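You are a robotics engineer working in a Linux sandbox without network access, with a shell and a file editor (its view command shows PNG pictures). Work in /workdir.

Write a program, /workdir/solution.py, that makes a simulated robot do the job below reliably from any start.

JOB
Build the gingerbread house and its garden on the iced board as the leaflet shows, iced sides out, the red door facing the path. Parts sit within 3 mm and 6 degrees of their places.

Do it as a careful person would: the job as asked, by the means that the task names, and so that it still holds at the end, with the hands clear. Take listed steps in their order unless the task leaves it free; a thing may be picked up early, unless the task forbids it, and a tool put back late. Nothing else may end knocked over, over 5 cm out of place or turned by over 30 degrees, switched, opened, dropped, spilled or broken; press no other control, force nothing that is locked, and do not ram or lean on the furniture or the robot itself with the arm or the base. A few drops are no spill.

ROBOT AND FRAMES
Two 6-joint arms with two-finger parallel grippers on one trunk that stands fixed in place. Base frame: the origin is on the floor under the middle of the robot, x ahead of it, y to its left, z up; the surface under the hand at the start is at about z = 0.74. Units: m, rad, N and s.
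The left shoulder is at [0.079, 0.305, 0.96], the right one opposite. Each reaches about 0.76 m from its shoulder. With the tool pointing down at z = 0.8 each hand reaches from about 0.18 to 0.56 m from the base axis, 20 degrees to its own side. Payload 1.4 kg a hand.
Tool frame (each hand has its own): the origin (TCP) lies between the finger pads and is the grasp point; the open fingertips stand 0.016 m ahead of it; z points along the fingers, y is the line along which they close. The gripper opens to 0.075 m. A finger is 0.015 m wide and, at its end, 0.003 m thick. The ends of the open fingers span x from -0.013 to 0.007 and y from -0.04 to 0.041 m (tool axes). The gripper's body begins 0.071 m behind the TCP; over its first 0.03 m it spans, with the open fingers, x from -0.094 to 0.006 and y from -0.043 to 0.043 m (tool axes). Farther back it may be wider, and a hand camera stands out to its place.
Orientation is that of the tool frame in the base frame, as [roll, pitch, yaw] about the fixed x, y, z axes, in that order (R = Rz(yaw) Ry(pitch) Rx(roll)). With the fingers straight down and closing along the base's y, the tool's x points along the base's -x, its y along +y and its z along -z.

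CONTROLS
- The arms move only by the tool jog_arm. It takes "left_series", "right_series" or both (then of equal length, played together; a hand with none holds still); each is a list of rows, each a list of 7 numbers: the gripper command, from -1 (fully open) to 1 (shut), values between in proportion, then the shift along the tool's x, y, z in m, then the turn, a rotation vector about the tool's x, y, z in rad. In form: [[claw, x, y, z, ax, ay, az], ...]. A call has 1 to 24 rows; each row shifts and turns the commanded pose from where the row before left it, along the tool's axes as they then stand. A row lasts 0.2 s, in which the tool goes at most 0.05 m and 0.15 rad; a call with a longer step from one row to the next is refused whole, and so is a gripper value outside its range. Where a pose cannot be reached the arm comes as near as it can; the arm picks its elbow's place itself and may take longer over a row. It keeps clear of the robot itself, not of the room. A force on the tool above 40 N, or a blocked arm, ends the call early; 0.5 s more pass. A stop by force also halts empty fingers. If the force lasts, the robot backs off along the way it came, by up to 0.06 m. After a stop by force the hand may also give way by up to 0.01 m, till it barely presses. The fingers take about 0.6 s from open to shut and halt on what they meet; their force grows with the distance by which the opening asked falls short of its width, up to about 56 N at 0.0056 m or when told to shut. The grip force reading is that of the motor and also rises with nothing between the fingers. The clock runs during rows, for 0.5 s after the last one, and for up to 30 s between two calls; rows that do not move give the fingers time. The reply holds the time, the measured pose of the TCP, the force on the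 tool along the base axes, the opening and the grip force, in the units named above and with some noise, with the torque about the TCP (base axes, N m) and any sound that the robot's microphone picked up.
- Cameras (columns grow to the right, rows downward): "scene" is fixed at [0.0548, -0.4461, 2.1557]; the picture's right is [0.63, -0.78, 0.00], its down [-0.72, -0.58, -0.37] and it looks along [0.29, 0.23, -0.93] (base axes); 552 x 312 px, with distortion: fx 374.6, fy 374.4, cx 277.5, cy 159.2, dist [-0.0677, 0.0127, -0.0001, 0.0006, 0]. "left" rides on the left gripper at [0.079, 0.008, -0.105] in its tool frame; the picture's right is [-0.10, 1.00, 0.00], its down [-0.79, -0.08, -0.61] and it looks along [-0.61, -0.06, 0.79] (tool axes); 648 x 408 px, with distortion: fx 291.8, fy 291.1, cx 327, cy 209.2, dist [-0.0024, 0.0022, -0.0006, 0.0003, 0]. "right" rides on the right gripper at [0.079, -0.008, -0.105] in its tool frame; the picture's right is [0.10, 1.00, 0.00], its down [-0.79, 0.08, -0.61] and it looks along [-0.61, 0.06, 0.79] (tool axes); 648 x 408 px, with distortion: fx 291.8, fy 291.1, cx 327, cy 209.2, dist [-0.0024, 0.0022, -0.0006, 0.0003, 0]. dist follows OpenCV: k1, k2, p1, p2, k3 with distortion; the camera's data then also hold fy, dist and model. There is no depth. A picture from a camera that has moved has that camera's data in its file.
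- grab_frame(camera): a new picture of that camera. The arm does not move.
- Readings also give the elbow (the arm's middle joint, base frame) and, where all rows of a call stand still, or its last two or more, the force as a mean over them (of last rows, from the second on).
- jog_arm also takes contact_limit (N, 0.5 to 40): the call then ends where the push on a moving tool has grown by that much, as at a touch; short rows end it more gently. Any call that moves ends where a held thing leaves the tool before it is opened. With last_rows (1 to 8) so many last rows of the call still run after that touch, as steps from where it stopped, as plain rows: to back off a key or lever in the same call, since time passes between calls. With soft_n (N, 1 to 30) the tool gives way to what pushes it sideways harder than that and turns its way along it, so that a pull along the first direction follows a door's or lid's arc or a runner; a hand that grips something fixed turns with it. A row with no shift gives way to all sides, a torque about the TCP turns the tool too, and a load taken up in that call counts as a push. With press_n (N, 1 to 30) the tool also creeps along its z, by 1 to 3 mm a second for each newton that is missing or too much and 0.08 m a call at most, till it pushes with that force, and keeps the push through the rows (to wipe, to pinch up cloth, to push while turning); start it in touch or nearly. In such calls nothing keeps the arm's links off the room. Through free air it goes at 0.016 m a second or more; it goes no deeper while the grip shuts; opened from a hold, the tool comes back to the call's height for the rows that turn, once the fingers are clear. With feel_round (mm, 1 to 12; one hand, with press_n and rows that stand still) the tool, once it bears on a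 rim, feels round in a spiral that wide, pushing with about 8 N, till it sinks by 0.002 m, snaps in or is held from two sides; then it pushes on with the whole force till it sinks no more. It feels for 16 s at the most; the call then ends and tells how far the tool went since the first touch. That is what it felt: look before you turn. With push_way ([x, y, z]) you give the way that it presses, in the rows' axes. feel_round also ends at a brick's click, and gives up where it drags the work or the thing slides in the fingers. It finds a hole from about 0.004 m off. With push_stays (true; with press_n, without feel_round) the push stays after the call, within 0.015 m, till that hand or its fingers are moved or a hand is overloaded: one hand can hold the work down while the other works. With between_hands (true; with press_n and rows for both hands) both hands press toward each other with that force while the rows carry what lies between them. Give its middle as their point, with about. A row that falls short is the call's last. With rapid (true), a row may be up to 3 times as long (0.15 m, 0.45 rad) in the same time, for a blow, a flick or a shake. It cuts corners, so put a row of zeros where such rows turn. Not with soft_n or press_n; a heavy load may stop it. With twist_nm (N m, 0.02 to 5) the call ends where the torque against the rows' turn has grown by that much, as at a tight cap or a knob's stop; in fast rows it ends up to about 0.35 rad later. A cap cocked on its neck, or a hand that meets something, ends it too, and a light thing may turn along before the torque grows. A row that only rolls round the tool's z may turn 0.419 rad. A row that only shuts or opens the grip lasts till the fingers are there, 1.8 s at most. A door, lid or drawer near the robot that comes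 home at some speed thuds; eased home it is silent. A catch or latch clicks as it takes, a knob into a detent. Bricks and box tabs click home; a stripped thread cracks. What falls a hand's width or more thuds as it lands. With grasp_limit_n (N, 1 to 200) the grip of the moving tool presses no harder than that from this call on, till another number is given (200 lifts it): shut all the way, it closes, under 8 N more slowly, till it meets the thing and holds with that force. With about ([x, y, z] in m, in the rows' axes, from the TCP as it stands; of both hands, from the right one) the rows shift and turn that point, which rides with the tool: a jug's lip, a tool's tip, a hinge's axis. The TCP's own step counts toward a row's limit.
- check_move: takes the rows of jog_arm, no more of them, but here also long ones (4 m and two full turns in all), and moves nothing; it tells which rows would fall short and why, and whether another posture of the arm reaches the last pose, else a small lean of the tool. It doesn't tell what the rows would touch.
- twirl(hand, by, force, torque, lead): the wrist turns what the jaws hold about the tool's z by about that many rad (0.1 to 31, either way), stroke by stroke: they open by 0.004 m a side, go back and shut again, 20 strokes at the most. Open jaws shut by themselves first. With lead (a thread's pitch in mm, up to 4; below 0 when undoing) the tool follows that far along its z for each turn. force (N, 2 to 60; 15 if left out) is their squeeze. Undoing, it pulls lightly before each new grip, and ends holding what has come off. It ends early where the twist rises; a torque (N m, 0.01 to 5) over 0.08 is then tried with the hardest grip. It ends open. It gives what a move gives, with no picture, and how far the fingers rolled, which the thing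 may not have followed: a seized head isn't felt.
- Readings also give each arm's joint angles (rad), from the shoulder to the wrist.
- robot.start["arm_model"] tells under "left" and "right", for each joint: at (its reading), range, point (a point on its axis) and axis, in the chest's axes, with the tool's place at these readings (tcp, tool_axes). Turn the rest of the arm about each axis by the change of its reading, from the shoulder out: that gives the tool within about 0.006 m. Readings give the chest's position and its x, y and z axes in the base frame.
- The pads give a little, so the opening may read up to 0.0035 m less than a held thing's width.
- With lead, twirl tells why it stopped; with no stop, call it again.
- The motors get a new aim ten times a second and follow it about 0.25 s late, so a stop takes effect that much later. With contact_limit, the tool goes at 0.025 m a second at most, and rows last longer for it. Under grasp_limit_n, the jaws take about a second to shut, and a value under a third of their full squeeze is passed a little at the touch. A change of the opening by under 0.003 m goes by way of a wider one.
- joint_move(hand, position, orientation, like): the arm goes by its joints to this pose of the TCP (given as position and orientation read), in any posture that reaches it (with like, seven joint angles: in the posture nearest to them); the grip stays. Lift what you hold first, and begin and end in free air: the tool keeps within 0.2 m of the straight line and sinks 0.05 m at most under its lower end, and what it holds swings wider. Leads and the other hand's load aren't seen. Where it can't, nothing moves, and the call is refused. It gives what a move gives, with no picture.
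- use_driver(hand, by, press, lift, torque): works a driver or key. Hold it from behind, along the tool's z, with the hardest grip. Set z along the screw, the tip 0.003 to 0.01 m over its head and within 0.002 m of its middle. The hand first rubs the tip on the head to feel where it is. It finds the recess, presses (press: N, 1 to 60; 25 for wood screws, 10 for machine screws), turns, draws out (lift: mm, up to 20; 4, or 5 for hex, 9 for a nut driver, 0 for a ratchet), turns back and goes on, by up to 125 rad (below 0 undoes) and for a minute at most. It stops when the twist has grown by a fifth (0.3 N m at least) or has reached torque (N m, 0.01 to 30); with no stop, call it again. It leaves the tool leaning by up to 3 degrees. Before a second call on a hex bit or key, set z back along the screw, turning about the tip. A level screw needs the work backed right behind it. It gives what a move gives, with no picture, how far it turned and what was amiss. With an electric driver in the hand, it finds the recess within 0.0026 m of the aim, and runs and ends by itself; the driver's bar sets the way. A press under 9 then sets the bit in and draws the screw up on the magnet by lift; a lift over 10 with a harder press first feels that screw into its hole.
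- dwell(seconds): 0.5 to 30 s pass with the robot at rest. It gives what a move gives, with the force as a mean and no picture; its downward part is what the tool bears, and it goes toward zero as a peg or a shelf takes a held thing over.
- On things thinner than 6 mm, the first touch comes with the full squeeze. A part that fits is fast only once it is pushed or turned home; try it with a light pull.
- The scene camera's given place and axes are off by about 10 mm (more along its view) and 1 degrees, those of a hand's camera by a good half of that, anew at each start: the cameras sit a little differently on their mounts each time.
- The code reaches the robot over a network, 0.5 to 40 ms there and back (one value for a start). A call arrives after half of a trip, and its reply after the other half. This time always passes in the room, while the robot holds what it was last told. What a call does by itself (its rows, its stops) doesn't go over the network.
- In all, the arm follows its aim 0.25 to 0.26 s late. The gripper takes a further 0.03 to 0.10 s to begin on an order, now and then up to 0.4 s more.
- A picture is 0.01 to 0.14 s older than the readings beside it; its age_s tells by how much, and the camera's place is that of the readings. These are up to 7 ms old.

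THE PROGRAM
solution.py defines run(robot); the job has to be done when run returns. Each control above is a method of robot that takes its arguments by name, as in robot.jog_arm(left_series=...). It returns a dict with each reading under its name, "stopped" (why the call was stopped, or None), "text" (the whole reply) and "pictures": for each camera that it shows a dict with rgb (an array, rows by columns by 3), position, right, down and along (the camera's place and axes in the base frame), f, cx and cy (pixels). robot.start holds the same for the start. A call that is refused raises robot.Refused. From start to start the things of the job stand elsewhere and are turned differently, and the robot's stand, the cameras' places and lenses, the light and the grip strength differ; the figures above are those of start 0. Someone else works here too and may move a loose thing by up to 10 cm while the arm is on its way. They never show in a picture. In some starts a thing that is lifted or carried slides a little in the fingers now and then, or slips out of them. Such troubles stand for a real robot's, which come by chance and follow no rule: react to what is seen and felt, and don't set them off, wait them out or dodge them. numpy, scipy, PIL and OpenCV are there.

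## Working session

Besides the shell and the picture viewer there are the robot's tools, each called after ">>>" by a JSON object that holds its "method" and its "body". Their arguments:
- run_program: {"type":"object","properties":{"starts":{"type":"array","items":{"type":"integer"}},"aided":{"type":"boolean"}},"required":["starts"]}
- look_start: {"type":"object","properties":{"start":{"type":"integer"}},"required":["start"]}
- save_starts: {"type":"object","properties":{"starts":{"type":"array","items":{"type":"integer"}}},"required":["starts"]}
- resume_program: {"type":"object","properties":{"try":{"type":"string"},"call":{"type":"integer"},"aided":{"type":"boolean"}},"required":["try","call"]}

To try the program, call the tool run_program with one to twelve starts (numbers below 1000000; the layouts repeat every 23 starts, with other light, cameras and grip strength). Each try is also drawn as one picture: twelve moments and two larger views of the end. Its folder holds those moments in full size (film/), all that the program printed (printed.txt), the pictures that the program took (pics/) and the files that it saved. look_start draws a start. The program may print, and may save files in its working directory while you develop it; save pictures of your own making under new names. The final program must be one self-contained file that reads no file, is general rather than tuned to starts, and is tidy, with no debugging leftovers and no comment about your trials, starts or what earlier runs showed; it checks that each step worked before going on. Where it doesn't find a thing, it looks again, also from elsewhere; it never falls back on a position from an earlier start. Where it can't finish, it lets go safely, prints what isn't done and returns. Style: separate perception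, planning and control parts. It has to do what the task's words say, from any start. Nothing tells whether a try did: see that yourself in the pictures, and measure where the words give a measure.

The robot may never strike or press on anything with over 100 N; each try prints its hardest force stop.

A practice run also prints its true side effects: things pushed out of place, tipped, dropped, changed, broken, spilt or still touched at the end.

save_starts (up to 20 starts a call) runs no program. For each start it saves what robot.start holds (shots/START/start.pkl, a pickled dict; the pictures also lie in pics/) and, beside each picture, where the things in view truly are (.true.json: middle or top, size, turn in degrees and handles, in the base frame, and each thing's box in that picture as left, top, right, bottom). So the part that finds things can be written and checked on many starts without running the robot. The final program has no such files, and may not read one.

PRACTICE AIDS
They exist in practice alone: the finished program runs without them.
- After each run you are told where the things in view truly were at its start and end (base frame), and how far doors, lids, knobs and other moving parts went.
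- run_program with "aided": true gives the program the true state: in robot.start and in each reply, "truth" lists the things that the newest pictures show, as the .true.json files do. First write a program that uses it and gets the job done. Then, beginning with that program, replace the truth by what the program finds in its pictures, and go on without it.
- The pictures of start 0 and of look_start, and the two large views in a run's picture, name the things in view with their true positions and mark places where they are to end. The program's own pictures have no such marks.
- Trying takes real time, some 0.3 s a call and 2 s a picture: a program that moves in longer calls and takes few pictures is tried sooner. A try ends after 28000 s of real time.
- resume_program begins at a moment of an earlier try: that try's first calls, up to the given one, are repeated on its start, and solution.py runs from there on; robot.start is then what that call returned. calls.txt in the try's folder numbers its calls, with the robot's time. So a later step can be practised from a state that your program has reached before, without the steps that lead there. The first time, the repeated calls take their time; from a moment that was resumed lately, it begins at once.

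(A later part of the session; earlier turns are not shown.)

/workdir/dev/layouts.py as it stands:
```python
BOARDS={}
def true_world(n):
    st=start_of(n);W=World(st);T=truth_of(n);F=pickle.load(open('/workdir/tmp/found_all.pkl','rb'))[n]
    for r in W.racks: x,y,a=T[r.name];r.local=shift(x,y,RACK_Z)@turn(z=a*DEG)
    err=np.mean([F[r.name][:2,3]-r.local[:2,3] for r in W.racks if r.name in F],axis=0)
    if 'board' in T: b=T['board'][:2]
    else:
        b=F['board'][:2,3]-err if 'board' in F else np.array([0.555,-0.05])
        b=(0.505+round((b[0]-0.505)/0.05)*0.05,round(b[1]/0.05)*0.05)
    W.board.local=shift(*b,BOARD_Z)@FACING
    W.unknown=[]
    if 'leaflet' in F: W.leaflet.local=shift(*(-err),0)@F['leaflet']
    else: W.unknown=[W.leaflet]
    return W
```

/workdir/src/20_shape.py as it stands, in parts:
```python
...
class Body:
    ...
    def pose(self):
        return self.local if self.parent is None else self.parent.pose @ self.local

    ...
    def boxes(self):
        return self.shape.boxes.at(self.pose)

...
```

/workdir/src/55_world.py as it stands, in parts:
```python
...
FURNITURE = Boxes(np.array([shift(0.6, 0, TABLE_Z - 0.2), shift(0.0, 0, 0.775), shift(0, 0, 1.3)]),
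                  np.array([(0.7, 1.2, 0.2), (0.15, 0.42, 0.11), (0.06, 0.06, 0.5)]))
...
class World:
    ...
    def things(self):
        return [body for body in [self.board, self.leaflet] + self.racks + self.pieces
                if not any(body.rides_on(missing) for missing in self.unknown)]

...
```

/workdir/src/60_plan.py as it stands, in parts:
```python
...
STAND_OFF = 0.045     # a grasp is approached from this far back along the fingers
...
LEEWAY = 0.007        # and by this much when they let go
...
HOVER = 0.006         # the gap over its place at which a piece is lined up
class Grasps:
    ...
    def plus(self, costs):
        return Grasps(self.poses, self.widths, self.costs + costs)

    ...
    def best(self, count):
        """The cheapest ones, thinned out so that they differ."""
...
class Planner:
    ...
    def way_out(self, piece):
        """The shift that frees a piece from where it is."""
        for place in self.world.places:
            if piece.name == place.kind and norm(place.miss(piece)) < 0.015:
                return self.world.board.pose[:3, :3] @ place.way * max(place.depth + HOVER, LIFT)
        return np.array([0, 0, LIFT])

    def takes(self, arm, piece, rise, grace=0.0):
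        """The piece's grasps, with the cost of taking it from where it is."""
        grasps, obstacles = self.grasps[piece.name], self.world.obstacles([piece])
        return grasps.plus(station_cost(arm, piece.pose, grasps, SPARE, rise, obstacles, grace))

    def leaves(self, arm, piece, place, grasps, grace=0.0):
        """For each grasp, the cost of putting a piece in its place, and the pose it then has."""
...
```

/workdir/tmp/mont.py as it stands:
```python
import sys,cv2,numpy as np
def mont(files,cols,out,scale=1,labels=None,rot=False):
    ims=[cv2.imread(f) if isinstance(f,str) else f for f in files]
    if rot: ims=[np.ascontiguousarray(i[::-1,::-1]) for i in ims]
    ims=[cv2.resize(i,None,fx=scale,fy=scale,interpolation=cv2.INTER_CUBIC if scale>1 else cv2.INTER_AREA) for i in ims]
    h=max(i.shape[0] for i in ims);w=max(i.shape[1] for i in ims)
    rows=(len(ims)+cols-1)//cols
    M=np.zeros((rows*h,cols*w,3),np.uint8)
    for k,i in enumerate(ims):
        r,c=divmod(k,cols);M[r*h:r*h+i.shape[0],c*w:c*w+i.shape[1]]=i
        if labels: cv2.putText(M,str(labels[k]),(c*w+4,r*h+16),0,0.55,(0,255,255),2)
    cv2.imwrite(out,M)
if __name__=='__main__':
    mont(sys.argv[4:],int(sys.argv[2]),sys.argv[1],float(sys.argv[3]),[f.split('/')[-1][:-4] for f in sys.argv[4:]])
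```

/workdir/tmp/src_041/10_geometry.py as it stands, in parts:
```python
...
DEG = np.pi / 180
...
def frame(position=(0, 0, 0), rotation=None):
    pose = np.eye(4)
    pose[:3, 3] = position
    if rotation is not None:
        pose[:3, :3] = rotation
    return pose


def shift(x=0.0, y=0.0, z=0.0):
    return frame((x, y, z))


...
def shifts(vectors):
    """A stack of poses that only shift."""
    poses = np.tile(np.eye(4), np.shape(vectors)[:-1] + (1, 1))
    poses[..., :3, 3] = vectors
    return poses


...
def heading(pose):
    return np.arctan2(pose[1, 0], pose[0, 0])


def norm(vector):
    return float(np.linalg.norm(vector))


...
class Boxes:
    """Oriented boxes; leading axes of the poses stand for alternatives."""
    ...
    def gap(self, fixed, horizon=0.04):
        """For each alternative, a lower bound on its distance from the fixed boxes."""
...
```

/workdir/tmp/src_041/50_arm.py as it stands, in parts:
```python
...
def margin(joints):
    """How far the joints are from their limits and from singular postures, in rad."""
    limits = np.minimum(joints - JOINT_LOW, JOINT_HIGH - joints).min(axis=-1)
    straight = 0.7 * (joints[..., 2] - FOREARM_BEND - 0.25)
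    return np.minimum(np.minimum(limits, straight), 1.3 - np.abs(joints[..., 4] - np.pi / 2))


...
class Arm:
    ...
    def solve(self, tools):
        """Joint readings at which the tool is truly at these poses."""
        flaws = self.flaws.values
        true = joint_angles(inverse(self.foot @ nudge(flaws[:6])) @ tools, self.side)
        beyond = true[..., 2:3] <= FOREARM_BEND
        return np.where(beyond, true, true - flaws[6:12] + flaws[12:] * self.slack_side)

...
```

```bash
cd /workdir && (python3 tmp/k8.py 0 1 2 3 4 5 6 7 8 9 10 11 > tmp/k8a.txt 2>&1 & python3 tmp/k8.py 12 13 14 15 16 17 18 19 20 21 22 > tmp/k8b.txt 2>&1; wait); cat tmp/k8a.txt tmp/k8b.txt
```

```text
   tow front gable panel rack [-18. -50.] 1.2 left [-23. -54.  10.] [-0.3  0.  -1. ]
   back 1.3 left [  0. -94.  -9.] [ 0.   0.3 -1. ]
 0 [ 0.505 -0.15 ] 11.4:rlr   8.5:lr/   6.5:r    12.8:lr    1.1:r     7.3:lr    2.2:r     1.6:r     0.7:r     0.4:r     0.2:r     1.6:r     1.5:r    23s
   tow back gable panel rack [  0. -90.] 1.9 left [ 15. -54.  16.] [ 0.  0. -1.]
   back 1.3 left [  0. -94.  -9.] [ 0.   0.3 -1. ]
 1 [ 0.555 -0.05 ] 10.6:lr/   1.0:l    12.4:lr   11.7:l     6.0:lr    7.4:lr    4.8:r     5.1:r3   10.8:rlr   1.4:r     0.8:r     2.5:r     1.7:r    21s
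 2 [ 0.505 -0.1  ]  9.9:lr    0.6:l     8.9:lr   12.5:lr    5.8:lr    5.9:l     2.7:r     2.8:r     2.9:r     0.5:r     0.3:r     1.7:r     1.6:r    8s
   tow ridge garden rack [-17. -50.] 1.1 right [-17. -52.  16.] [ 0.3  0.  -1. ]
   back 1.3 right [  0. -94.  -9.] [ 0.   0.3 -1. ]
 3 [0.555 0.   ]  2.9:l/    7.3:l/    7.0:l    12.6:lr    2.0:r     7.1:lr   12.2:rl    5.2:r3   11.0:rlr   0.8:l     0.7:r     2.3:l     1.9:r    32s
   tow front gable panel rack [-24. -70.] 1.2 left [-20. -54.  17.] [ 0.3  0.  -1. ]
   back 1.3 left [  0. -94.  -9.] [ 0.   0.3 -1. ]
 4 [ 0.505 -0.15 ] 11.9:rlr   3.1:l/    2.9:r    12.8:lr    1.0:r     4.8:l     2.2:r     2.7:r     2.7:r     6.4:l     0.3:r     2.5:r     1.6:r    18s
   tow ridge garden rack [ 11. -30.] 0.9 right [ 20. -52.   9.] [ 0.  0. -1.]
   back 1.3 right [  0. -94.  -9.] [ 0.   0.3 -1. ]
 5 [0.505 0.   ] 10.5:lrl   0.6:l     4.6:l     7.0:l     5.8:lr    9.4:lr    4.4:r     4.2:r3    1.5:r     0.8:r     0.5:r     2.1:r     1.7:r    21s
   tow back gable panel rack [-25. -70.] 1.2 left [-20. -54.  17.] [ 0.3  0.  -1. ]
   back 1.3 left [  0. -94.  -9.] [ 0.   0.3 -1. ]
 6 [0.505 0.   ]  7.4:l/    0.6:l     3.2:l     7.0:l     6.0:lr    7.7:lr    4.1:r     4.1:r2    1.0:r     0.8:r     0.5:r     2.1:r     1.7:r    12s
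 7 [0.555 0.05 ]  2.6:l/    9.7:lrl   3.3:l    12.6:lr    2.1:l     6.9:lr    9.5:rl   13.0:r3   10.7:rlr   0.2:l     0.8:r     2.0:l     2.6:r    18s
 8 [0.505 0.   ]  3.0:l/    1.0:l     2.9:l     7.1:l     6.7:lr    7.7:lr    4.1:r     4.2:r3    2.2:r     0.8:l     0.5:r     2.1:l     1.9:r    6s
   tow back gable panel rack [ -39. -110.] 1.3 left [-22. -54.  16.] [ 0.  0. -1.]
   back 1.3 left [  0. -94.  -9.] [ 0.   0.3 -1. ]
 9 [0.505 0.   ]  3.9:l/    1.0:l     2.9:l     7.0:l     6.7:lr    7.6:lr    4.1:r     4.4:r3    5.4:r3    1.0:r     0.5:r     2.1:l     2.0:r    16s
   tow back gable panel rack [ -0. -90.] 1.9 left [-15. -54.  16.] [ 0.  0. -1.]
   back 1.3 left [  0. -94.  -9.] [ 0.   0.3 -1. ]
10 [ 0.505 -0.05 ]  3.1:l/    4.4:l/    7.2:l    12.6:lr    2.1:r     7.4:lr    3.8:r     4.2:r3    0.9:r     0.7:r     0.3:r     2.1:l     1.6:r    22s
11 [0.505 0.05 ]  2.8:l/    3.5:l/    2.8:l     3.4:l     1.3:l     7.0:lr    9.2:rl    4.4:r3    5.6:r3    3.5:l     0.7:r     2.1:l     1.8:r    12s
   tow ridge garden rack [ 18. -50.] 1.0 right [ 20. -52.   9.] [ 0.  0. -1.]
   back 1.3 right [  0. -94.  -9.] [ 0.   0.3 -1. ]
12 [ 0.505 -0.05 ]  4.4:l/    0.6:l     3.7:r    13.1:lr    2.2:r     7.3:lr    4.1:r     4.3:r3    3.6:r     0.7:r     0.4:r     2.2:r     1.7:r    15s
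13 [ 0.505 -0.05 ] 10.1:lrl   0.5:l     9.3:lr   11.3:l     5.6:lr    7.5:lr    3.8:r     4.2:r3    1.0:r     0.7:r     0.3:r     2.2:r     1.7:r    10s
14 [ 0.505 -0.05 ]  3.7:l/    2.8:l/    3.4:r    12.8:lr    1.0:r     7.3:lr    3.9:r     4.2:r3    0.8:r     0.6:l     0.3:r     2.1:l     1.6:r    6s
15 [ 0.505 -0.05 ]  4.2:l/    0.8:l     5.3:r    13.0:lr    1.7:r     7.4:lr    3.8:r     4.2:r3    1.1:r     0.7:r     0.4:r     2.2:r     1.7:r    5s
16 [ 0.555 -0.15 ]  9.8:lr/   1.3:r     3.1:r    12.8:lr    0.7:r     7.3:lr    3.8:r     3.3:r    10.7:rlr   0.9:r     0.7:r     1.8:r     1.7:r    7s
   tow ridge garden rack [ 17. -50.] 1.0 right [ 20. -52.   9.] [ 0.  0. -1.]
   back 1.3 right [  0. -94.  -9.] [ 0.   0.3 -1. ]
17 [ 0.555 -0.1  ] 12.8:lrl/  1.4:l    12.2:lr   15.2:l     5.7:lr   11.5:lrl   4.1:r     4.2:r3    0.8:r     0.7:r     0.3:r     2.1:r     1.6:r    16s
18 [ 0.505 -0.05 ] 12.0:lrl   0.4:l     9.3:lr   11.3:l     5.6:lr    9.4:lr    3.9:r     4.1:r3    0.8:r     0.7:r     0.4:r     2.1:r     1.7:r    10s
   tow ridge garden rack [-10. -30.] 1.1 right [-17. -52.  16.] [ 0.3  0.  -1. ]
   back 1.3 right [  0. -94.  -9.] [ 0.   0.3 -1. ]
19 [ 0.555 -0.05 ]  4.7:l/    5.0:l/    7.2:r    12.7:lr    1.0:r     7.3:lr    4.5:r     4.3:r3    1.3:r     1.1:r     0.4:r     2.2:r     1.6:r    17s
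   tow front gable panel rack [-25. -70.] 1.2 left [-23. -54.  10.] [-0.3  0.  -1. ]
   back 1.3 left [  0. -94.  -9.] [ 0.   0.3 -1. ]
20 [ 0.505 -0.1  ] 11.0:rlr   8.1:l/    7.3:r    12.8:lr    2.0:r     7.3:lr    2.7:r     2.7:r     1.1:r     0.6:r     0.3:r     1.8:r     1.6:r    20s
21 [ 0.505 -0.05 ]  2.0:l     1.4:r     3.4:r    12.7:lr    0.7:r     7.4:lr    3.8:r     4.1:r2    0.7:r     0.7:r     0.5:r     2.1:r     1.7:r    5s
   tow ridge garden rack [ 10. -30.] 0.9 right [ 20. -52.   9.] [ 0.  0. -1.]
   back 1.3 right [  0. -94.  -9.] [ 0.   0.3 -1. ]
22 [ 0.505 -0.1  ]  9.0:lr/   0.7:l     3.3:r    13.2:lr    2.3:r     5.6:l     2.8:r     2.7:r     0.7:r     0.5:r     0.3:r     1.8:r     1.6:r    12s
```

```bash
cd /workdir && cat > tmp/s1.py <<'E'
exec(open('/workdir/dev/lib.py').read());exec(open('/workdir/dev/layouts.py').read())
def d(g):
    P=g.poses;t=P[:3]@(0,0,.0145,1)*1e3;return '(x%.0f dep%.1f tilt%.0f c%.1f)'%(t[0],np.hypot(t[1],t[2]),np.arcsin(P[0,2])/DEG,g.costs)
def who(arm,tool,op,wo):
    b=arm.boxes(arm.solve(tool),op,load=False);return min([(round(float(b.gap(t.boxes()))*1e3,1),t.name[:4]) for t in W.things() if t not in wo]+[(round(float(b.gap(FURNITURE))*1e3),'furn')])
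for n in map(int,sys.argv[1:]):
  W=true_world(n);PL=Planner(W)
  for pl in W.places:
    p=[p for p in W.pieces if p.name==pl.kind and p.parent is not W.board][0]
    if pl.name=='ridge':
        G=PL.grasps[p.name];print(n,W.board.pose[:2,3],'stick',p.pose[:2,3],heading(p.pose)/DEG,len(G))
        for a in W.arms:
            c,poses=PL.leaves(a,p,pl,G);tk=PL.takes(a,p,PL.way_out(p))
            seen=set()
            for i in np.argsort(c+G.costs):
                g=G.plus(c)[i]
                if d(g)[:-6] in seen or not np.isfinite(g.costs): continue
                seen.add(d(g)[:-6])
                T=W.board.pose@poses[i]@g.poses;r=W.board.pose[:3,:3]@pl.way*(pl.depth+HOVER);ab=r*(1+.025/norm(r))
                st=[T,T@shift(z=-STAND_OFF),shifts(r)@T,shifts(ab)@T]
                print(' ',a.name,d(g),'z',np.round(T[:3,2],2),'y',np.round(T[:3,1],2),'m',np.round([margin(a.solve(t)) for t in st[:3]],2),[who(a,t,g.widths+o,[p]) for t,o in zip(st[:1],(LEEWAY,LEEWAY,0,0))],np.round(a.solve(T),1))
                if len(seen)>3: break
            print('  take',a.name,[d(g) for g in tk.best(3)],'direct %.1f'%(tk.costs+c).min())
        break
    p.parent=W.board;p.local=pl.pose
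E
python3 tmp/s1.py 3 7 11 19
```

```text
3 [0.555 0.   ] stick [ 0.619 -0.292] -73.0 5472
  left (x6 dep0.0 tilt90 c6.5) z [1. 0. 0.] y [ 0.  1. -0.] m [0.43 0.33 0.45] [(3.2, 'roof')] [ 0.7  0.9  1.8 -1.1  2.3  0. ]
  left (x-6 dep0.0 tilt-90 c6.5) z [ 1. -0.  0.] y [ 0.  1. -0.] m [0.43 0.33 0.45] [(3.2, 'roof')] [ 0.7  0.9  1.8 -1.1  2.3  0. ]
  left (x24 dep0.0 tilt90 c6.8) z [ 1. -0. -0.] y [ 0.  1. -0.] m [0.47 0.37 0.49] [(3.2, 'roof')] [ 0.7  0.9  1.7 -1.1  2.2  0. ]
  left (x-24 dep0.0 tilt-90 c6.8) z [ 1. -0.  0.] y [ 0.  1. -0.] m [0.47 0.37 0.49] [(3.2, 'roof')] [ 0.7  0.9  1.7 -1.1  2.2  0. ]
  take left [] direct inf
  right (x6 dep0.0 tilt90 c6.5) z [ 1. -0. -0.] y [ 0.  1. -0.] m [0.43 0.33 0.45] [(3.2, 'roof')] [ 0.7  0.9  1.8 -1.1  2.3 -0. ]
  right (x-6 dep0.0 tilt-90 c6.5) z [ 1. -0. -0.] y [0. 1. 0.] m [0.43 0.33 0.45] [(3.2, 'roof')] [ 0.7  0.9  1.8 -1.1  2.3  0. ]
  right (x24 dep0.0 tilt90 c6.8) z [ 1.  0. -0.] y [ 0.  1. -0.] m [0.47 0.37 0.49] [(3.2, 'roof')] [ 0.7  0.9  1.7 -1.1  2.2  0. ]
  right (x-24 dep0.0 tilt-90 c6.8) z [ 1. -0. -0.] y [0. 1. 0.] m [0.47 0.37 0.49] [(3.2, 'roof')] [ 0.7  0.9  1.7 -1.1  2.2  0. ]
  take right ['(x-17 dep2.9 tilt15 c3.6)', '(x17 dep2.9 tilt-15 c4.2)', '(x2 dep2.6 tilt30 c4.0)'] direct inf
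7 [0.555 0.05 ] stick [ 0.498 -0.231] -66.0 5472
  left (x16 dep2.6 tilt-30 c4.1) z [ 0.5   0.   -0.87] y [0. 1. 0.] m [0.17 0.2  0.14] [(3.8, 'roof')] [0.5 1.  0.7 1.  1.8 0.4]
  left (x-16 dep2.6 tilt30 c4.1) z [ 0.5   0.   -0.87] y [0. 1. 0.] m [0.17 0.2  0.14] [(3.8, 'roof')] [0.5 1.  0.7 1.  1.8 0.4]
  left (x-34 dep2.6 tilt30 c4.5) z [ 0.5   0.   -0.87] y [0. 1. 0.] m [0.31 0.32 0.28] [(3.8, 'roof')] [0.5 0.9 0.9 0.9 1.8 0.5]
  left (x34 dep2.6 tilt-30 c4.5) z [ 0.5   0.   -0.87] y [0. 1. 0.] m [0.31 0.32 0.28] [(3.8, 'roof')] [0.5 0.9 0.9 0.9 1.8 0.5]
  take left [] direct inf
  right (x-6 dep0.0 tilt-90 c6.5) z [ 1. -0.  0.] y [0. 1. 0.] m [0.52 0.44 0.52] [(3.2, 'roof')] [ 0.8  1.   1.6 -1.   2.3  0. ]
  right (x6 dep0.0 tilt90 c6.5) z [ 1.  0. -0.] y [0. 1. 0.] m [0.52 0.44 0.52] [(3.2, 'roof')] [ 0.8  1.   1.6 -1.   2.3  0. ]
  right (x24 dep0.0 tilt90 c6.7) z [ 1.  0. -0.] y [0. 1. 0.] m [0.55 0.47 0.55] [(3.2, 'roof')] [ 0.8  1.   1.5 -1.   2.3  0. ]
  right (x-24 dep0.0 tilt-90 c6.7) z [ 1. -0.  0.] y [0. 1. 0.] m [0.55 0.47 0.55] [(3.2, 'roof')] [ 0.8  1.   1.5 -1.   2.3  0. ]
  take right ['(x0 dep5.5 tilt0 c0.7)', '(x0 dep5.5 tilt0 c0.8)', '(x3 dep4.8 tilt30 c1.0)'] direct 21.8
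11 [0.505 0.05 ] stick [ 0.546 -0.267] -81.0 5472
  left (x-2 dep2.6 tilt-30 c3.5) z [ 0.5   0.   -0.87] y [0. 1. 0.] m [0.39 0.4  0.37] [(3.8, 'roof')] [0.5 0.8 1.  0.8 1.8 0.5]
  left (x1 dep2.6 tilt30 c3.5) z [ 0.5   0.   -0.87] y [0. 1. 0.] m [0.39 0.4  0.37] [(3.8, 'roof')] [0.5 0.8 1.  0.8 1.8 0.5]
  left (x2 dep2.6 tilt30 c3.5) z [ 0.5   0.   -0.87] y [0. 1. 0.] m [0.39 0.4  0.37] [(3.8, 'roof')] [0.5 0.8 1.  0.8 1.8 0.5]
  left (x16 dep2.6 tilt-30 c3.7) z [ 0.5   0.   -0.87] y [0. 1. 0.] m [0.48 0.48 0.46] [(3.8, 'roof')] [0.5 0.7 1.2 0.8 1.8 0.5]
  take left [] direct inf
  right (x34 dep2.6 tilt-30 c6.5) z [ 0.5  -0.   -0.87] y [0. 1. 0.] m [0.09 0.09 0.05] [(3.8, 'roof')] [0.7 1.  0.6 1.1 1.9 0.7]
  right (x-34 dep2.6 tilt30 c6.5) z [ 0.5   0.   -0.87] y [0. 1. 0.] m [0.09 0.09 0.05] [(3.8, 'roof')] [0.7 1.  0.6 1.1 1.9 0.7]
  right (x-6 dep0.0 tilt-90 c6.5) z [ 1. -0.  0.] y [0. 1. 0.] m [0.43 0.34 0.45] [(3.2, 'roof')] [ 0.9  0.9  1.8 -1.1  2.4  0. ]
  right (x6 dep0.0 tilt90 c6.5) z [ 1. -0.  0.] y [0. 1. 0.] m [0.43 0.34 0.45] [(3.2, 'roof')] [ 0.9  0.9  1.8 -1.1  2.4  0. ]
  take right ['(x0 dep5.5 tilt0 c0.7)', '(x0 dep5.5 tilt0 c0.8)', '(x3 dep4.8 tilt30 c1.1)'] direct 12.7
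19 [ 0.555 -0.05 ] stick [ 0.574 -0.387] -94.0 5472
  left (x-6 dep0.0 tilt-90 c6.5) z [ 1. -0.  0.] y [0. 1. 0.] m [0.52 0.44 0.52] [(3.2, 'roof')] [ 0.8  1.   1.6 -1.   2.3 -0. ]
  left (x6 dep0.0 tilt90 c6.5) z [ 1. -0. -0.] y [ 0.  1. -0.] m [0.52 0.44 0.52] [(3.2, 'roof')] [ 0.8  1.   1.6 -1.   2.3  0. ]
  left (x24 dep0.0 tilt90 c6.7) z [1. 0. 0.] y [ 0.  1. -0.] m [0.55 0.47 0.55] [(3.2, 'roof')] [ 0.8  1.   1.5 -1.   2.3  0. ]
  left (x-24 dep0.0 tilt-90 c6.7) z [ 1. -0.  0.] y [0. 1. 0.] m [0.55 0.47 0.55] [(3.2, 'roof')] [ 0.8  1.   1.5 -1.   2.3 -0. ]
  take left [] direct inf
  right (x-16 dep2.6 tilt30 c4.1) z [ 0.5   0.   -0.87] y [0. 1. 0.] m [0.17 0.2  0.14] [(3.8, 'roof')] [0.5 1.  0.7 1.  1.8 0.4]
  right (x16 dep2.6 tilt-30 c4.1) z [ 0.5  -0.   -0.87] y [ 0.  1. -0.] m [0.17 0.2  0.14] [(3.8, 'roof')] [0.5 1.  0.7 1.  1.8 0.4]
  right (x-34 dep2.6 tilt30 c4.5) z [ 0.5  -0.   -0.87] y [ 0.  1. -0.] m [0.31 0.32 0.28] [(3.8, 'roof')] [0.5 0.9 0.9 0.9 1.8 0.5]
  right (x34 dep2.6 tilt-30 c4.5) z [ 0.5   0.   -0.87] y [0. 1. 0.] m [0.31 0.32 0.28] [(3.8, 'roof')] [0.5 0.9 0.9 0.9 1.8 0.5]
  take right ['(x21 dep4.8 tilt30 c2.7)', '(x-2 dep2.6 tilt-30 c3.5)', '(x-17 dep2.9 tilt15 c3.6)'] direct 214.5
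```

```bash
cd /workdir && cat > tmp/s2.py <<'E'
exec(open('/workdir/dev/lib.py').read());exec(open('/workdir/dev/layouts.py').read())
def d(g):
    P=g.poses;t=P[:3]@(0,0,.0145,1)*1e3;return '(x%.0f dep%.1f tilt%.0f c%.1f)'%(t[0],np.hypot(t[1],t[2]),np.arcsin(P[0,2])/DEG,g.costs)
def who(arm,tool,op,wo):
    b=arm.boxes(arm.solve(tool),op,load=False);o=[]
    for t in W.things():
        if t in wo: continue
        gs=[float(Boxes(b.poses[i:i+1],b.halves[i:i+1]).gap(t.boxes())) for i in range(len(b.halves))]
        o.append((round(min(gs)*1e3,1),t.name[:4],int(np.argmin(gs))))
    return min(o)
for n in map(int,sys.argv[1:]):
  W=true_world(n);PL=Planner(W)
  for pl in W.places:
    p=[p for p in W.pieces if p.name==pl.kind and p.parent is not W.board][0]
    if pl.name=='ridge':
        G=PL.grasps[p.name];print(n,W.board.pose[:2,3],'stick',p.pose[:2,3],heading(p.pose)/DEG,len(G))
        a=W.arms[1]
        for tilt in (15,30,45,60,75,90):
          for x in (0,-18,-36):
            z=np.array([np.sin(tilt*DEG),0,-np.cos(tilt*DEG)]);y=np.array([0,1.,0])
            c=(W.board.pose@pl.pose)[:3,3]+(0,0,.006)+(x*1e-3,0,0)
            T=frame(c+(0.003-0.0145)*z,np.c_[np.cross(y,z),y,z])
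            print(tilt,x,np.round(margin(a.solve(T)),2),np.round(a.solve(T),1),who(a,T,0.0178,[p]))
        break
    p.parent=W.board;p.local=pl.pose
E
python3 tmp/s2.py 3
```

```text
3 [0.555 0.   ] stick [ 0.619 -0.292] -73.0 5472
15 0 -0.18 [0.5 1.3 0.2 1.4 1.7 0.5] (-0.7, 'roof', 12)
15 -18 -0.18 [0.5 1.3 0.2 1.4 1.7 0.5] (1.6, 'roof', 12)
15 -36 -0.18 [0.5 1.2 0.2 1.4 1.7 0.5] (5.1, 'roof', 12)
30 0 -0.18 [0.6 1.3 0.2 1.2 1.8 0.5] (-3.2, 'roof', 8)
30 -18 -0.18 [0.6 1.2 0.2 1.2 1.8 0.5] (-2.1, 'roof', 8)
30 -36 -0.0 [0.6 1.1 0.5 1.1 1.9 0.5] (3.8, 'roof', 8)
45 0 0.33 [0.6 0.9 1.  0.6 2.  0.5] (3.0, 'roof', 8)
45 -18 0.43 [0.6 0.8 1.1 0.5 2.  0.5] (3.0, 'roof', 8)
45 -36 0.51 [0.6 0.8 1.2 0.5 2.  0.5] (3.0, 'roof', 8)
60 0 0.65 [0.6 0.8 1.4 0.  2.1 0.4] (2.6, 'roof', 8)
60 -18 0.71 [ 0.7  0.7  1.5 -0.   2.1  0.4] (2.6, 'roof', 8)
60 -36 0.72 [ 0.7  0.7  1.6 -0.   2.2  0.4] (2.6, 'roof', 8)
75 0 0.65 [ 0.7  0.8  1.7 -0.5  2.2  0.2] (2.7, 'roof', 8)
75 -18 0.62 [ 0.7  0.7  1.8 -0.6  2.2  0.2] (2.7, 'roof', 8)
75 -36 0.6 [ 0.7  0.7  1.8 -0.6  2.3  0.2] (2.7, 'roof', 8)
90 0 0.42 [ 0.7  0.9  1.8 -1.1  2.3  0. ] (3.2, 'roof', 7)
90 -18 0.38 [ 0.7  0.9  1.9 -1.2  2.3  0. ] (3.2, 'roof', 8)
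90 -36 0.34 [ 0.8  0.8  1.9 -1.2  2.3  0. ] (3.2, 'roof', 8)
```

```bash
cd /workdir && grep -l grasp_limit -r dev tmp src* 2>/dev/null | head; grep -l grasp_limit runs/*/calls.txt 2>/dev/null | head -20; ls dev; ls runs | head -40 | tr '\n' ' '; ls runs/048_start49
```

```text
dev/x5.py
tmp/w1.py
D.json
base.py
bot.py
build.py
calls.py
eng.py
err.py
ex1.py
ex2.py
ex3.py
ex4.py
fit.py
grip.py
hooks.py
joints.py
kit0.py
kit1.py
layouts.py
lib.py
moves.py
path.py
pic.py
plot.py
replay.py
sub.py
truth.py
view.py
x1.py
x2.py
x3.py
x4.py
x5.py
x6.py
x7.py
002_start1 004_start2 005_start2 006_start2 007_start2 007_start25 008_start2 009_start2 010_start2 011_start2 012_start2 013_start2 014_start2 015_start2 016_start2 017_start2 018_start2 019_start2 020_start2 021_start2 022_start2 023_start2 024_start12 024_start3 024_start40 024_start7 025_start2 026_start2 027_start2 028_start2 029_start2 030_start2 031_start2 033_start2 034_start2 035_start2 036_start2 037_start13 037_start2 038_start2 calls.txt
film
film.png
log.pkl
notes.txt
pics
printed.txt
solution.py
```

```bash
cd /workdir && cat dev/x5.py | head -40; cat tmp/w1.py | head -20; cat dev/x6.py | head -30; cat dev/x7.py | head -40; cat dev/grip.py; head -5 runs/048_start49/calls.txt | cut -c1-200
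```

```text
def main(B):
    W=B.world;B.survey();arm=W.arms[0];D=B.drives[arm];rng=np.random.default_rng(1)
    def cmd(ask,limit):
        r=SPY.jog_arm(left_series=[[1-ask/37.5,0,0,0,0,0,0]],grasp_limit_n=limit)
        for a in W.arms: a.take_reading(r)
        D.grip=1-ask/37.5
        return r['left_grip_width']*1e3,r['left_finger_force'],'crash' in r['text']
    for p,ask,lim in ((W.pieces[0],65.4,8.5),(W.pieces[1],65.4,8.5)):
        G=B.planner.takes(arm,p,np.array([0,0,0.025]));G=G[G.widths>0.06]
        if not np.isfinite(G.costs.min()): print('Trying none');continue
        g=G[G.costs.argmin()]
        def pinch(w):
            out=[];D.jaws(0.075)
            for k in range(24):
                x=cmd(ask,lim);out.append('%.0f'%x[1]+('X' if x[2] else ''))
                cmd(75,lim)
                if x[2]: break
                if k%4==3: B.sees(arm,p,FINE)
                D.settle(p.pose@g.poses@shifts(rng.uniform(-1,1,3)*(0.001,0.001,0.0015)),PADS,0.0005,1);D.jaws(0.075)
            cmd(75,200)
            print('Trying ask',ask,' '.join(out));return False
        D.pinch=pinch
        with contextlib.suppress(Stuck): B.grip(arm,p,g)
VERBOSE=0
exec(open('/workdir/dev/replay.py').read())
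np.set_printoptions(precision=2)
for s in (23,34,26,47,50):
    R=Replay('042_start%d'%s);log=R.L['log']
    cs=[i+1 for i,(n,kw,k) in enumerate(log) if 'grasp_limit_n' in kw]
    firsts=[c for c in cs if c-3 not in cs and c-2 not in cs]
    for call,name in zip(firsts,('door gable','window gable')):
        i=max(k for k,f in enumerate(R.L['fits']) if f['views'][0][0]<call)
        F=R.fit(i);a=R.W.arms[0];p=next(q for q in R.W.pieces if q.name==name)
        c0=max(v[0] for v in R.L['fits'][i]['views'])
        out=[]
        for c in range(c0,call+12):
            k=R.reply(c)
            if 'left_position' in k: a.take_reading(k)
            if c in(call-1,call+3):
                T=inverse(p.pose)@a.tool.pose
                tab=apply(inverse(T),np.array([(33.5,0,90.5)])*1e-3)[0]*1e3
                out.append('tcp %s tab(x,z) %s'%(T[:3,3]*1e3,tab[[0,2]]))
        broke=any('crash' in log[c][2]['text'] for c in range(call-1,min(call+20,len(log))))
        print(s,name[:4],'BROKE' if broke else 'ok   ','z',T[:3,2],'y',T[:3,1]*100,*out,'slope gap %.1f'%(finger_boxes(T,0.067).gap(Boxes(p.shape.boxes.poses[:3],p.shape.boxes.halves[:3]))*1e3))
def main(B):
    W=B.world;B.survey();rng=np.random.default_rng(1)
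    for arm,p,asks in [(W.arms[0],p,[66.45]*12+[66.1]*12) for p in W.pieces[:2]]+[(W.arms[1],p,[59.7,59.4,58.4]*8) for p in W.pieces[8:10]]:
        D=B.drives[arm];s=arm.name
        def cmd(ask):
            t=SPY.t;r=SPY.jog_arm(**{s+'_series':[[1-ask/37.5,0,0,0,0,0,0]]})
            for a in W.arms: a.take_reading(r)
            D.grip=1-ask/37.5
            return r[s+'_grip_width']*1e3,r[s+'_finger_force'],'crash' in r['text'],SPY.t-t
        G=B.planner.takes(arm,p,np.array([0,0,0.025]));G=G[G.widths>0.055]
        if not np.isfinite(G.costs.min()): print('Trying none');continue
        g=G[G.costs.argmin()];g.openings=np.array(0.073)
        def pinch(w):
            out=[]
            for k,ask in enumerate(asks):
                x=cmd(ask);y=cmd(73);X=x[2] or y[2]
                out.append('%.0f'%x[1]+("'" if x[3]>1.25 else '')+('X' if x[2] else 'Y' if y[2] else ''))
                if X: break
                if k%6==5: B.sees(arm,p,FINE)
                if k%2: D.settle(p.pose@g.poses@shifts(rng.uniform(-1,1,3)*(0.001,0.001,0.0015)),PADS,0.0005,1);D.jaws(0.073)
            print('Trying',p.name[:4],' '.join(out))
            return False
        D.pinch=pinch
        with contextlib.suppress(Stuck): B.grip(arm,p,g)
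        B.go(arm,REST)
VERBOSE=0
def main(B):
    global SPARE
    W=B.world;B.survey();rng=np.random.default_rng(1);PL=B.planner;giver,arm=W.arms;D=B.drives[arm];s=arm.name
    PL.grasps={k:g[g.widths<0.012] for k,g in PL.grasps.items()}
    post=Grasps(*zip(*[g for x in (-52.45,52.45) for y in (-1,1) for g in both_ways(np.array([x,0,44.])+5*np.array([0,y*.866,-.5]),np.array([1.,0,0]),np.array([0,y*.866,-.5]),10.7,0)]))
    tab=Grasps(*zip(*[g for y in (-1,1) for g in both_ways(np.array([0,0,90.5])+10*np.array([0,y*.7071,-.7071]),np.array([1.,0,0]),np.array([0,y*.7071,-.7071]),67,0)]))
    def cmd(ask):
        t=SPY.t;r=SPY.jog_arm(**{s+'_series':[[1-ask/37.5,0,0,0,0,0,0]]})
        for a in W.arms: a.take_reading(r)
        D.grip=1-ask/37.5
        return r[s+'_grip_width']*1e3,r[s+'_finger_force'],'crash' in r['text'],SPY.t-t
    for p,G,ask,wide in ((W.pieces[1],post,10.4,17),(W.pieces[0],tab,66.33,75)):
        try:
            R=B.route=PL.relay(p,giver,[PL.takes(giver,p,PL.way_out(p)).best(60),G])
            if not np.isfinite(R.cost): print('Trying none');continue
            B.take(giver,p,R.holds[0][1]);g=R.holds[1][1];g.openings=np.array(wide*1e-3)
            def pinch(w):
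                out=[]
                for k in range(40):
                    x=cmd(ask);y=cmd(wide);X=x[2] or y[2]
                    out.append('%.0f'%x[1]+("'" if x[3]>1.15 else '')+('X' if x[2] else 'Y' if y[2] else ''))
                    if X: break
                    if k%8==7: B.track(p,[arm,giver],arm.fingers+giver.fingers,FINE)
                    if k%4==3: D.settle(p.pose@g.poses@shifts(rng.uniform(-1,1,3)*(0.001,0.0007,0.001)),PADS,0.0005,1);D.jaws(wide*1e-3)
                print('Trying',ask,' '.join(out))
                return False
            D.pinch=pinch;PL.passing_cost=lambda *a:0
            B.hand_over(giver,g)
        except Stuck as e: print('Trying',e)
        del D.pinch
        B.tidy_up()
VERBOSE=0
"""grip.py RUN c0 c1 : asked opening, readings"""
import sys,pickle,zlib,glob,numpy as np
L=pickle.loads(zlib.decompress(open(sorted(glob.glob('/workdir/runs/%s*'%sys.argv[1]))[0]+'/log.pkl','rb').read()))
for c in range(int(sys.argv[2]),int(sys.argv[3])+1):
    n,kw,k=L['log'][c-1-L['call0']]
    if n!='jog_arm': print(c,n,kw);continue
    key=next(a for a in kw if 'series' in a);s=key.split('_')[0];R=np.array(kw[key])
    print(c,s,'t%.1f rows %d'%(k['time'],len(R)),'ask %.1f->%.1f'%((1-R[0,0])*37.5,(1-R[-1,0])*37.5),'move',np.round(R[:,1:4].sum(0)*1e3,1),'w %.1f F %.1f'%(k[s+'_grip_width']*1e3,k[s+'_finger_force']),k[s+'_force'],k['stopped'] or '')
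1 13.1 s jog_arm
2 13.1 s grab_frame
3 15.9 s jog_arm
4 15.9 s grab_frame
5 19.0 s jog_arm
```

```bash
cd /workdir && grep -l grasp_limit runs/*/solution.py | tr '\n' ' '; for r in $(grep -l grasp_limit runs/*/solution.py); do d=$(dirname $r); echo == $d; head -c 1500 $d/printed.txt; done | head -120
```

```text
runs/008_start2/solution.py runs/009_start2/solution.py runs/011_start2/solution.py runs/013_start2/solution.py runs/014_start2/solution.py runs/015_start2/solution.py runs/020_start2/solution.py runs/021_start2/solution.py runs/042_start23/solution.py runs/042_start26/solution.py runs/042_start34/solution.py runs/042_start47/solution.py runs/042_start50/solution.py runs/044_start23/solution.py runs/044_start34/solution.py runs/044_start50/solution.py == runs/008_start2
   fit0 R 0s: board 304/1.00 | board 2.4/4
   fit1 R 0s: panel rack 72/0.21, door gable 67/0.97, window gable 63/0.97, roof 59/0.59, roof 59/0.37, wall 42/0.76, wall 41/0.98 | scene camera 1.7/8, panel rack 11.3/57
   fit2 R 0s: garden rack 105/0.97, tall tree 19/1.00, small tree 16/0.88, fence 19/0.74, fence 19/0.68, cane 13/0.77, cane 14/0.93, stick 27/0.48 | scene camera 2.6/5, garden rack 8.1/5
   fit3 R 0s: leaflet 113/0.64 | leaflet 22.2/71
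   fit4 N 0l: left finger 152/0.93, left finger 139/0.74 | left camera 5.7/11
   fit5 N 0r: right finger 161/0.78, right finger 136/0.97 | right camera 6.6/7
   fit6 R 2r: board 701/0.96 | right hand 7.1/66, board 6.9/5
   fit7 R 4r: garden rack 347/0.26, tall tree 119/1.00, small tree 106/0.65, fence 95/0.76, fence 138/0.96, cane 94/0.95, cane 94/1.00, stick 164/0.80 | right hand 3.9/12, garden rack 4.3/4
   fit8 R 7l: board 565/0.95 | left hand 5.8/78, board 2.0/6
   fit9 R 9l: panel rack 182/0.26, door gable 516/0.89, window gable 324/0.93, roof 665/0.93, roof 419/0.90, wall 160/0.68, wall 202/0.80 | left hand 3.6/10, panel rack 2.2/3
== call 10 t=29 real=30 surveyed
board [ 510.19 -100.36  765.1 ] -89.95171995756837
panel rack [479.13 254.18 757.93] -78.44160989757874
garden rack [ 482.2  -435.85  758.04] -97.47445749505354
0.829832689054703 ['l(w7 at -19,69 z[0.7, 0.0, -0.7] y[0.0, 1.0, 0.0] c0.6)']
   fit10 N 12l: panel rack 165/0.38, door gable 222/0.87, window gable 41/0.93, roof 242/0.99, roof 58/0.93, wall 172/0.97 | left h== runs/009_start2
5 44.5 0.0058 8.9 [0.5, 0.2, 0.2] [0.5136, 0.3544, 0.8267] ['heard: crash']
time: 44.5
left_position: [0.5136, 0.3544, 0.8267]
left_orientation: [3.105, 0.794, 1.693]
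left_force: [0.5, 0.2, 0.2]
left_mean force: [0.44, 0.31, -0.21]
left_wrist_torque: [-0.02, -0.04, 0.01]
left_grip_width: 0.0058
left_finger_force: 8.9
left_joint angles: [-0.311, 0.908, 0.0, 1.204, 1.168, 0.787, -1.801]
left_elbow: [0.2776, 0.3713, 1.1226]
right_position: [0.2727, -0.3655, 1.1248]
right_orientation: [-3.012, 0.478, -3.112]
right_force: [-0.3, -0.5, 0.6]
right_mean force: [0.37, -0.3, 0.53]
right_wrist_torque: [-0.01, 0.02, 0.02]
right_grip_width: 0.0748
right_finger_force: 0.0
right_joint angles: [-0.253, -0.309, 0.0, 1.508, 1.449, 1.567, -0.25]
right_elbow: [-0.0019, -0.2848, 1.2121]
left joints allow a turn about the tool's z of: [0.175, -4.014]
chest position: [0.0001, -0.0002, 0.96]
chest axes: [[1.0, 0.0, 0.0], [0.0, 1.0, 0.0], [0.0, 0.0, 1.0]]
heard: crash
== runs/011_start2
11 43.1 0.0111 0.0 [-0.9, -0.6, -0.4] [0.5133, 0.3542, 0.8266] []
1 44.5 0.0071 3.4 [-0.1, 0.5, -0.4] [0.5135, 0.3545, 0.8267] []
2 45.6 0.0071 3.4 [0.1, -0.3, 0.3] [0.5135, 0.3545, 0.8268] []
[{'name': 'gingerbread door gable', 'centre': [0.515, 0.335, 0.807], 'size': [0.116, 0.007, 0.119], 'yaw': -79.0, 'tilt': 0, 'foot_top_z': [0.747, 0.866]}, {'name': 'gingerbread window gable', 'centre': [0.542, 0.195, 0.806], 'size': [0.116, 0.007, 0.119], 'yaw': -79.0, 'tilt': 0, 'foot_top_z': [0.747, 0.866]}, {'name': 'gingerbread side wall', 'centre': [0.408, 0.313, 0.775], 'size': [0.112, 0.007, 0.058], 'yaw': -79.0, 'tilt': 0, 'foot_top_z': [0.746, 0.804]}, {'name': 'gingerbread side wall', 'centre': [0.436, 0.174, 0.775], 'size': [0.112, 0.007, 0.058], 'yaw': -79.0, 'tilt': 0, 'foot_top_z': [0.746, 0.804]}, {'name': 'gingerbread roof panel', 'centre': [0.461, 0.324, 0.79], 'size': [0.124, 0.007, 0.088], 'yaw': -79.0, 'tilt': 0, 'foot_top_z': [0.746, 0.834]}, {'name': 'gingerbread roof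 panel', 'centre': [0.489, 0.185, 0.79], 'size': [0.124, 0.007, 0.088], 'yaw': -79.0, 'tilt': 0, 'foot_top_z': [0.746, 0.834]}, {'name': 'peppermint stick', 'centre': [0.53, -0.442, 0.771], 'size': [0.011, 0.011, 0.12], 'yaw': -8.0, 'tilt': 90, 'foot_top_z': [0.766, 0.777]}, {'name': 'tall gingerbread tree', 'centre': [0.49, -0.358, 0.791], 'size': [0.052, 0.007, 0.089], 'yaw': -98.0, 'tilt': 0, 'foot_top_z': [0.747, 0.836]}, {'name': 'small gingerbread tree', 'centre': [0.481, -0.432, 0.781], 'size':== runs/013_start2
(1, 11, 0.9) 43.9 0.0071 3.4 [-0.1, 0.5, -0.4] [0.5135, 0.3545, 0.8267] []
(1, 12.3, 1.7) 46.5 0.0059 5.2 [-0.2, 0.5, 0.0] [0.5129, 0.3542, 0.8267] ['heard: crash']
== runs/014_start2
wig 0.0002 d 0.5 20.3/0.0N/1.1s 11.3/0.0N/1.0s -> 11.3/0.0N/0.8s 11.3/0.1N
wig 0.0002 d 1 20.3/0.0N/0.9s 11.4/0.1N/1.0s -> 9.9/0.1N/1.2s 9.9/0.0N
wig 0.0002 d 1.3 20.2/0.0N/1.0s 11.2/0.1N/0.7s -> 10.0/0.0N/1.2s 10.0/0.1N
wig 0.0002 d 1.6 19.8/0.1N/0.9s 10.8/0.0N/1.0s -> 9.8/0.0N/1.1s 9.8/0.1N
wig 0.0002 d 2 19.6/0.1N/1.0s 11.0/0.1N/0.7s -> 8.7/0.1N/1.3s 8.7/0.1N
wig 0.0002 d 2.5 19.9/0.0N/0.9s 10.7/0.0N/1.0s -> 8.4/0.0N/1.2s 8.4/0.0N
wig 0.0002 d 3 20.1/0.0N/1.0s 11.2/0.1N/0.9s -> 8.0/0.2N/1.3s 8.0/0.0N
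wig 0.0002 d 4 19.7/0.1N/0.9s 10.5/0.0N/0.8s -> 6.6/0.1N/1.2s 6.6/0.1N
wig 0.0 d 0.5 20.0/0.0N/0.9s 11.0/0.0N/0.9s -> 11.0/0.0N/0.8s 11.0/0.0N
wig 0.0 d 1 19.7/0.0N/1.0s 10.9/0.0N/0.9s -> 10.9/0.1N/0.7s 10.9/0.0N
wig 0.0 d 1.3 19.7/0.0N/0.9s 10.7/0.0N/0.9s -> 9.7/0.0N/1.3s 9.7/0.1N
wig 0.0 d 1.6 19.7/0.0N/1.0s 10.8/0.0N/0.7s -> 9.0/0.0N/1.2s 9.0/0.0N
wig 0.0 d 2 19.9/0.0N/0.7s 10.8/0.1N/1.0s -> 9.4/0.1N/1.1s 9.4/0.1N
wig 0.0 d 2.5 20.5/0.1N/0.9s 11.5/0.0N/0.8s -> 8.7/0.1N/1.2s 8.7/0.1N
wig 0.0 d 3 20.2/0.0N/0.7s 10.8/0.2N/0.9s -> 7.7/0.0N/1.2s 7.7/0.1N
wig 0.0 d 4 19.8/0.0N/0.9s 10.5/0.1N/1.0s -> 7.2/0.1N/1.2s 7.2/0.1N
wig 0.002 d 0.5 20.4/0.0N/0.7s 11.4/0.0N/0.9s -> 11.4/0.0N/0.8s 11.4/0.1N
wig 0.002 d 1 20.4/0.2N/1.0s 11.4/0.1N/0.7s -> 9.4/0.0N/1.2s 9.4/0.1N
wig 0.002 d 1.3 20.2/0.1N/0.7s 11.6/0.0N/1.0s -> 8.9/0.1N/1.2s 8.9/0.0N
wig 0.002 d 1.6 19.6/0.0N/1.0s 10.7/0.0N/0.7s -> 8.9/0.1N/1.3s 8.9/0.0N
wig 0.002 d 2 20.1/0.1N/0.9s 11.0/0.1N/1.0s -> 9.0/0.0N/1.2s 9.0/0.1N
wig 0.== runs/015_start2
11 43.1 0.0111 0.0 [-0.9, -0.6, -0.4] [0.5133, 0.3542, 0.8266] []
1 44.5 0.0071 3.4 [-0.1, 0.5, -0.4] [0.5135, 0.3545, 0.8267] []
lift 46.4 0.0071 3.4 [-0.1, 0.2, -1.3] [0.5131, 0.3537, 0.8639] []
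[{'name': 'gingerbread door gable', 'centre': [0.514, 0.335, 0.844], 'size': [0.116, 0.007, 0.119], 'yaw': -79.0, 'tilt': 0, 'foot_top_z': [0.784, 0.903]}]
4 47.4 0.0071 3.0 [-0.1, -0.1, -0.7] [0.5137, 0.3537, 0.8647] []
6 48.9 0.0056 9.1 [0.2, -0.3, -1.3] [0.5137, 0.3537, 0.8648] ['heard: crash']
[{'name': 'gingerbread door gable', 'centre': [-7.75, -0.25, -59.952], 'size': [0.116, 0.007, 0.119], 'yaw': -79.0, 'tilt': 0, 'foot_top_z': [-60.011, -59.892]}]
== runs/020_start2
Traceback (most recent call last):
  File "solution.py", line 1871, in run
    T0=time.time();SPY=Spy(robot);B=Builder(SPY)
                                    ~~~~~~~^^^^^
  File "solution.py", line 1767, in __init__
    self.world = World(robot.start)
                 ~~~~~^^^^^^^^^^^^^
  File "solution.py", line 1274, in __init__
    self.arms = [Arm(name, start, self.belief) for name in SIDES]
                 ~~~^^^^^^^^^^^^^^^^^^^^^^^^^^
  File "solution.py", line 1164, in __init__
    self.mount = inverse(read) @ read_camera(start["pictures"][name])
                                             ~~~~~~~~~~~~~~~~~^^^^^^
KeyError: 'left'
== runs/021_start2
r(w8 at 4,61 z[0.5, 0.0, -0.9] y[0.0, 1.0, 0.0] c0.3)
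   fit0 N 13r: garden rack 219/0.10, small tree 262/0.76, fence 90/0.87, cane 141/0.88, cane 139/0.90, stick 373/0.70 | right hand 1.3/8, garden rack 1.7/1
   fit1 F 16r: garden rack 157/0.25, small tree 455/0.80, fence 131/0.67, cane 192/0.76, cane 207/0.83, stick 308/0.75 | 
  grasp offset [-0.29  0.05 -0.32 -1.38 -2.15 -0.7 ]
== call 18 t=44 real=16 at cane
8.2: 14.4 > 8.3 0.1N 0.9s | 8.2: 14.4 > 8.7 0.1N 0.7s | 8.2: 13.8 > 8.0 1.3N 1.0s | 8.2: 14.1 > 8.1 0.1N 1.0s | 8.2: 14.2 > 8.5 0.1N 0.9s | 7.9: 14.4 > 8.8 0.2N 0.9s | 7.9: 13.6 > 8.0 4.5N 0.9s | 7.9: 13.8 > 8.1 1.4N 0.8s | 7.9: 13.9 > 8.1 0.1N 5.6s | 7.9: 14.2 > 8.2 0.1N 0.9s | 7.6: 14.4 > 7.6 7.3N 0.9s | 7.6: 13.8 > 7.9 2.3N 5.5s | 7.6: 14.1 > 8.3 1.1N 0.8s | 7.6: 14.0 > 8.5 0.0N 1.7s | 7.6: 13.4 > 8.1 4.7N 1.0s | 7.3: 13.8 > 7.8 7.3N 1.4s | 7.3: 13.8 > 14.3 0.1N 1.6s | 7.3: 13.8 > 7.4 40.7N 0.7s | 7.3: 14.4 > 7.8 8.2N 0.8s | 7.3: 14.0 > 14.0 0.0N 1.7s | 7.0: 14.8 > 7.3 43.2N 0.9s | 7.0: 14.4 > 7.9 7.7N 0.9s | 7.0: 13.7 > 7.1 41.5N 1.1s | 7.0: 14.2 > 7.9 8.7N 1.0s | 7.0: 14.0 > 7.2 41.8N 1.2s | 6.7: 14.2 > 7.9 7.8N 0.9s | 6.7: 14.1 > 7.3 42.0N 0.7s | 6.7: 14.1 > 7.7 8.0N 0.8s | 6.7: 13.8 > 7.2 42.0N 1.2s | 6.7: 14.3 > 7.9 8.5N 1.0s | 6.4: 13.9 > 7.5 12.3N 0.9s | 6.4: 13.6 > 7.3 42.5N 1.1s | 6.4: 14.0 > 7.0 43.1N 1.2s | 6.4: 14.2 > 6.9 43.3N 1.2s | 6.4: 14.1 > 7.0 43.2N 1.2s | 6.1: 14.1 > 6.9 42.9N 0.9s | 6.1: 14.1 > 6.8 43.6N 1.1s | 6.1: 14.1 > 7.2 42.3N 1.1s | 6.1== runs/042_start23
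  !! call 24 STOPPED stopped in row 1 (left hand): the held thing left the tool; the commanded pose is now the measured one
  !! call 24 heard: crash
Trying ask 0 2:0.1/0.0X
Trying ask 62 7:7.2/7.1 7:3.9/4.8 8:9.9/10.0 8:11.0/10.7 9:10.9/10.7 10:6.9/6.9 11:14.7/14.7 12:15.0/14.8 14:14.4/14.5 16:12.3/12.4 20:16.9/16.5
== call 119 t=166 real=123 end; pictures 11
MISSING ['back gable', 'front gable', 'left wall', 'right wall', 'left roof', 'right roof', 'ridge', 'left cane', 'right cane', 'left tree', 'right tr
== runs/042_start26
Trying ask 0 7:5.4/5.1 7:9.2/9.1 8:7.3/7.2 8:6.8/7.1 9:11.7/11.3 10:13.5/13.6 11:13.0/13.2 12:13.9/13.4 14:13.1/14.0 16:13.4/14.1 20:17.0/15.9
Trying ask 62 7:9.3/8.8 7:7.0/7.1 8:7.0/7.0 8:6.7/7.1 9:11.6/10.8 10:13.2/13.7 11:14.0/14.1 12:13.3/13.4 14:13.4/13.7 16:10.6/10.8 20:16.6/16.4
== call 178 t=234 real=151 end; pictures 10
MISSING ['back gable', 'front gable', 'left wall', 'right wall', 'left roof', 'right roof', 'ridge', 'left cane', 'right cane', 'left tree', 'right tr
== runs/042_start34
  !! call 35 STOPPED stopped in row 1 (left hand): the held thing left the tool; the commanded pose is now the measured one
  !! call 35 heard: crash
Trying ask 0 2:6.3/5.8 3:4.3/3.8 4:0.1/0.1X
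  !! call 62 STOPPED stopped in row 1 (left hand): the held thing left the tool; the commanded pose is now the measured one
```

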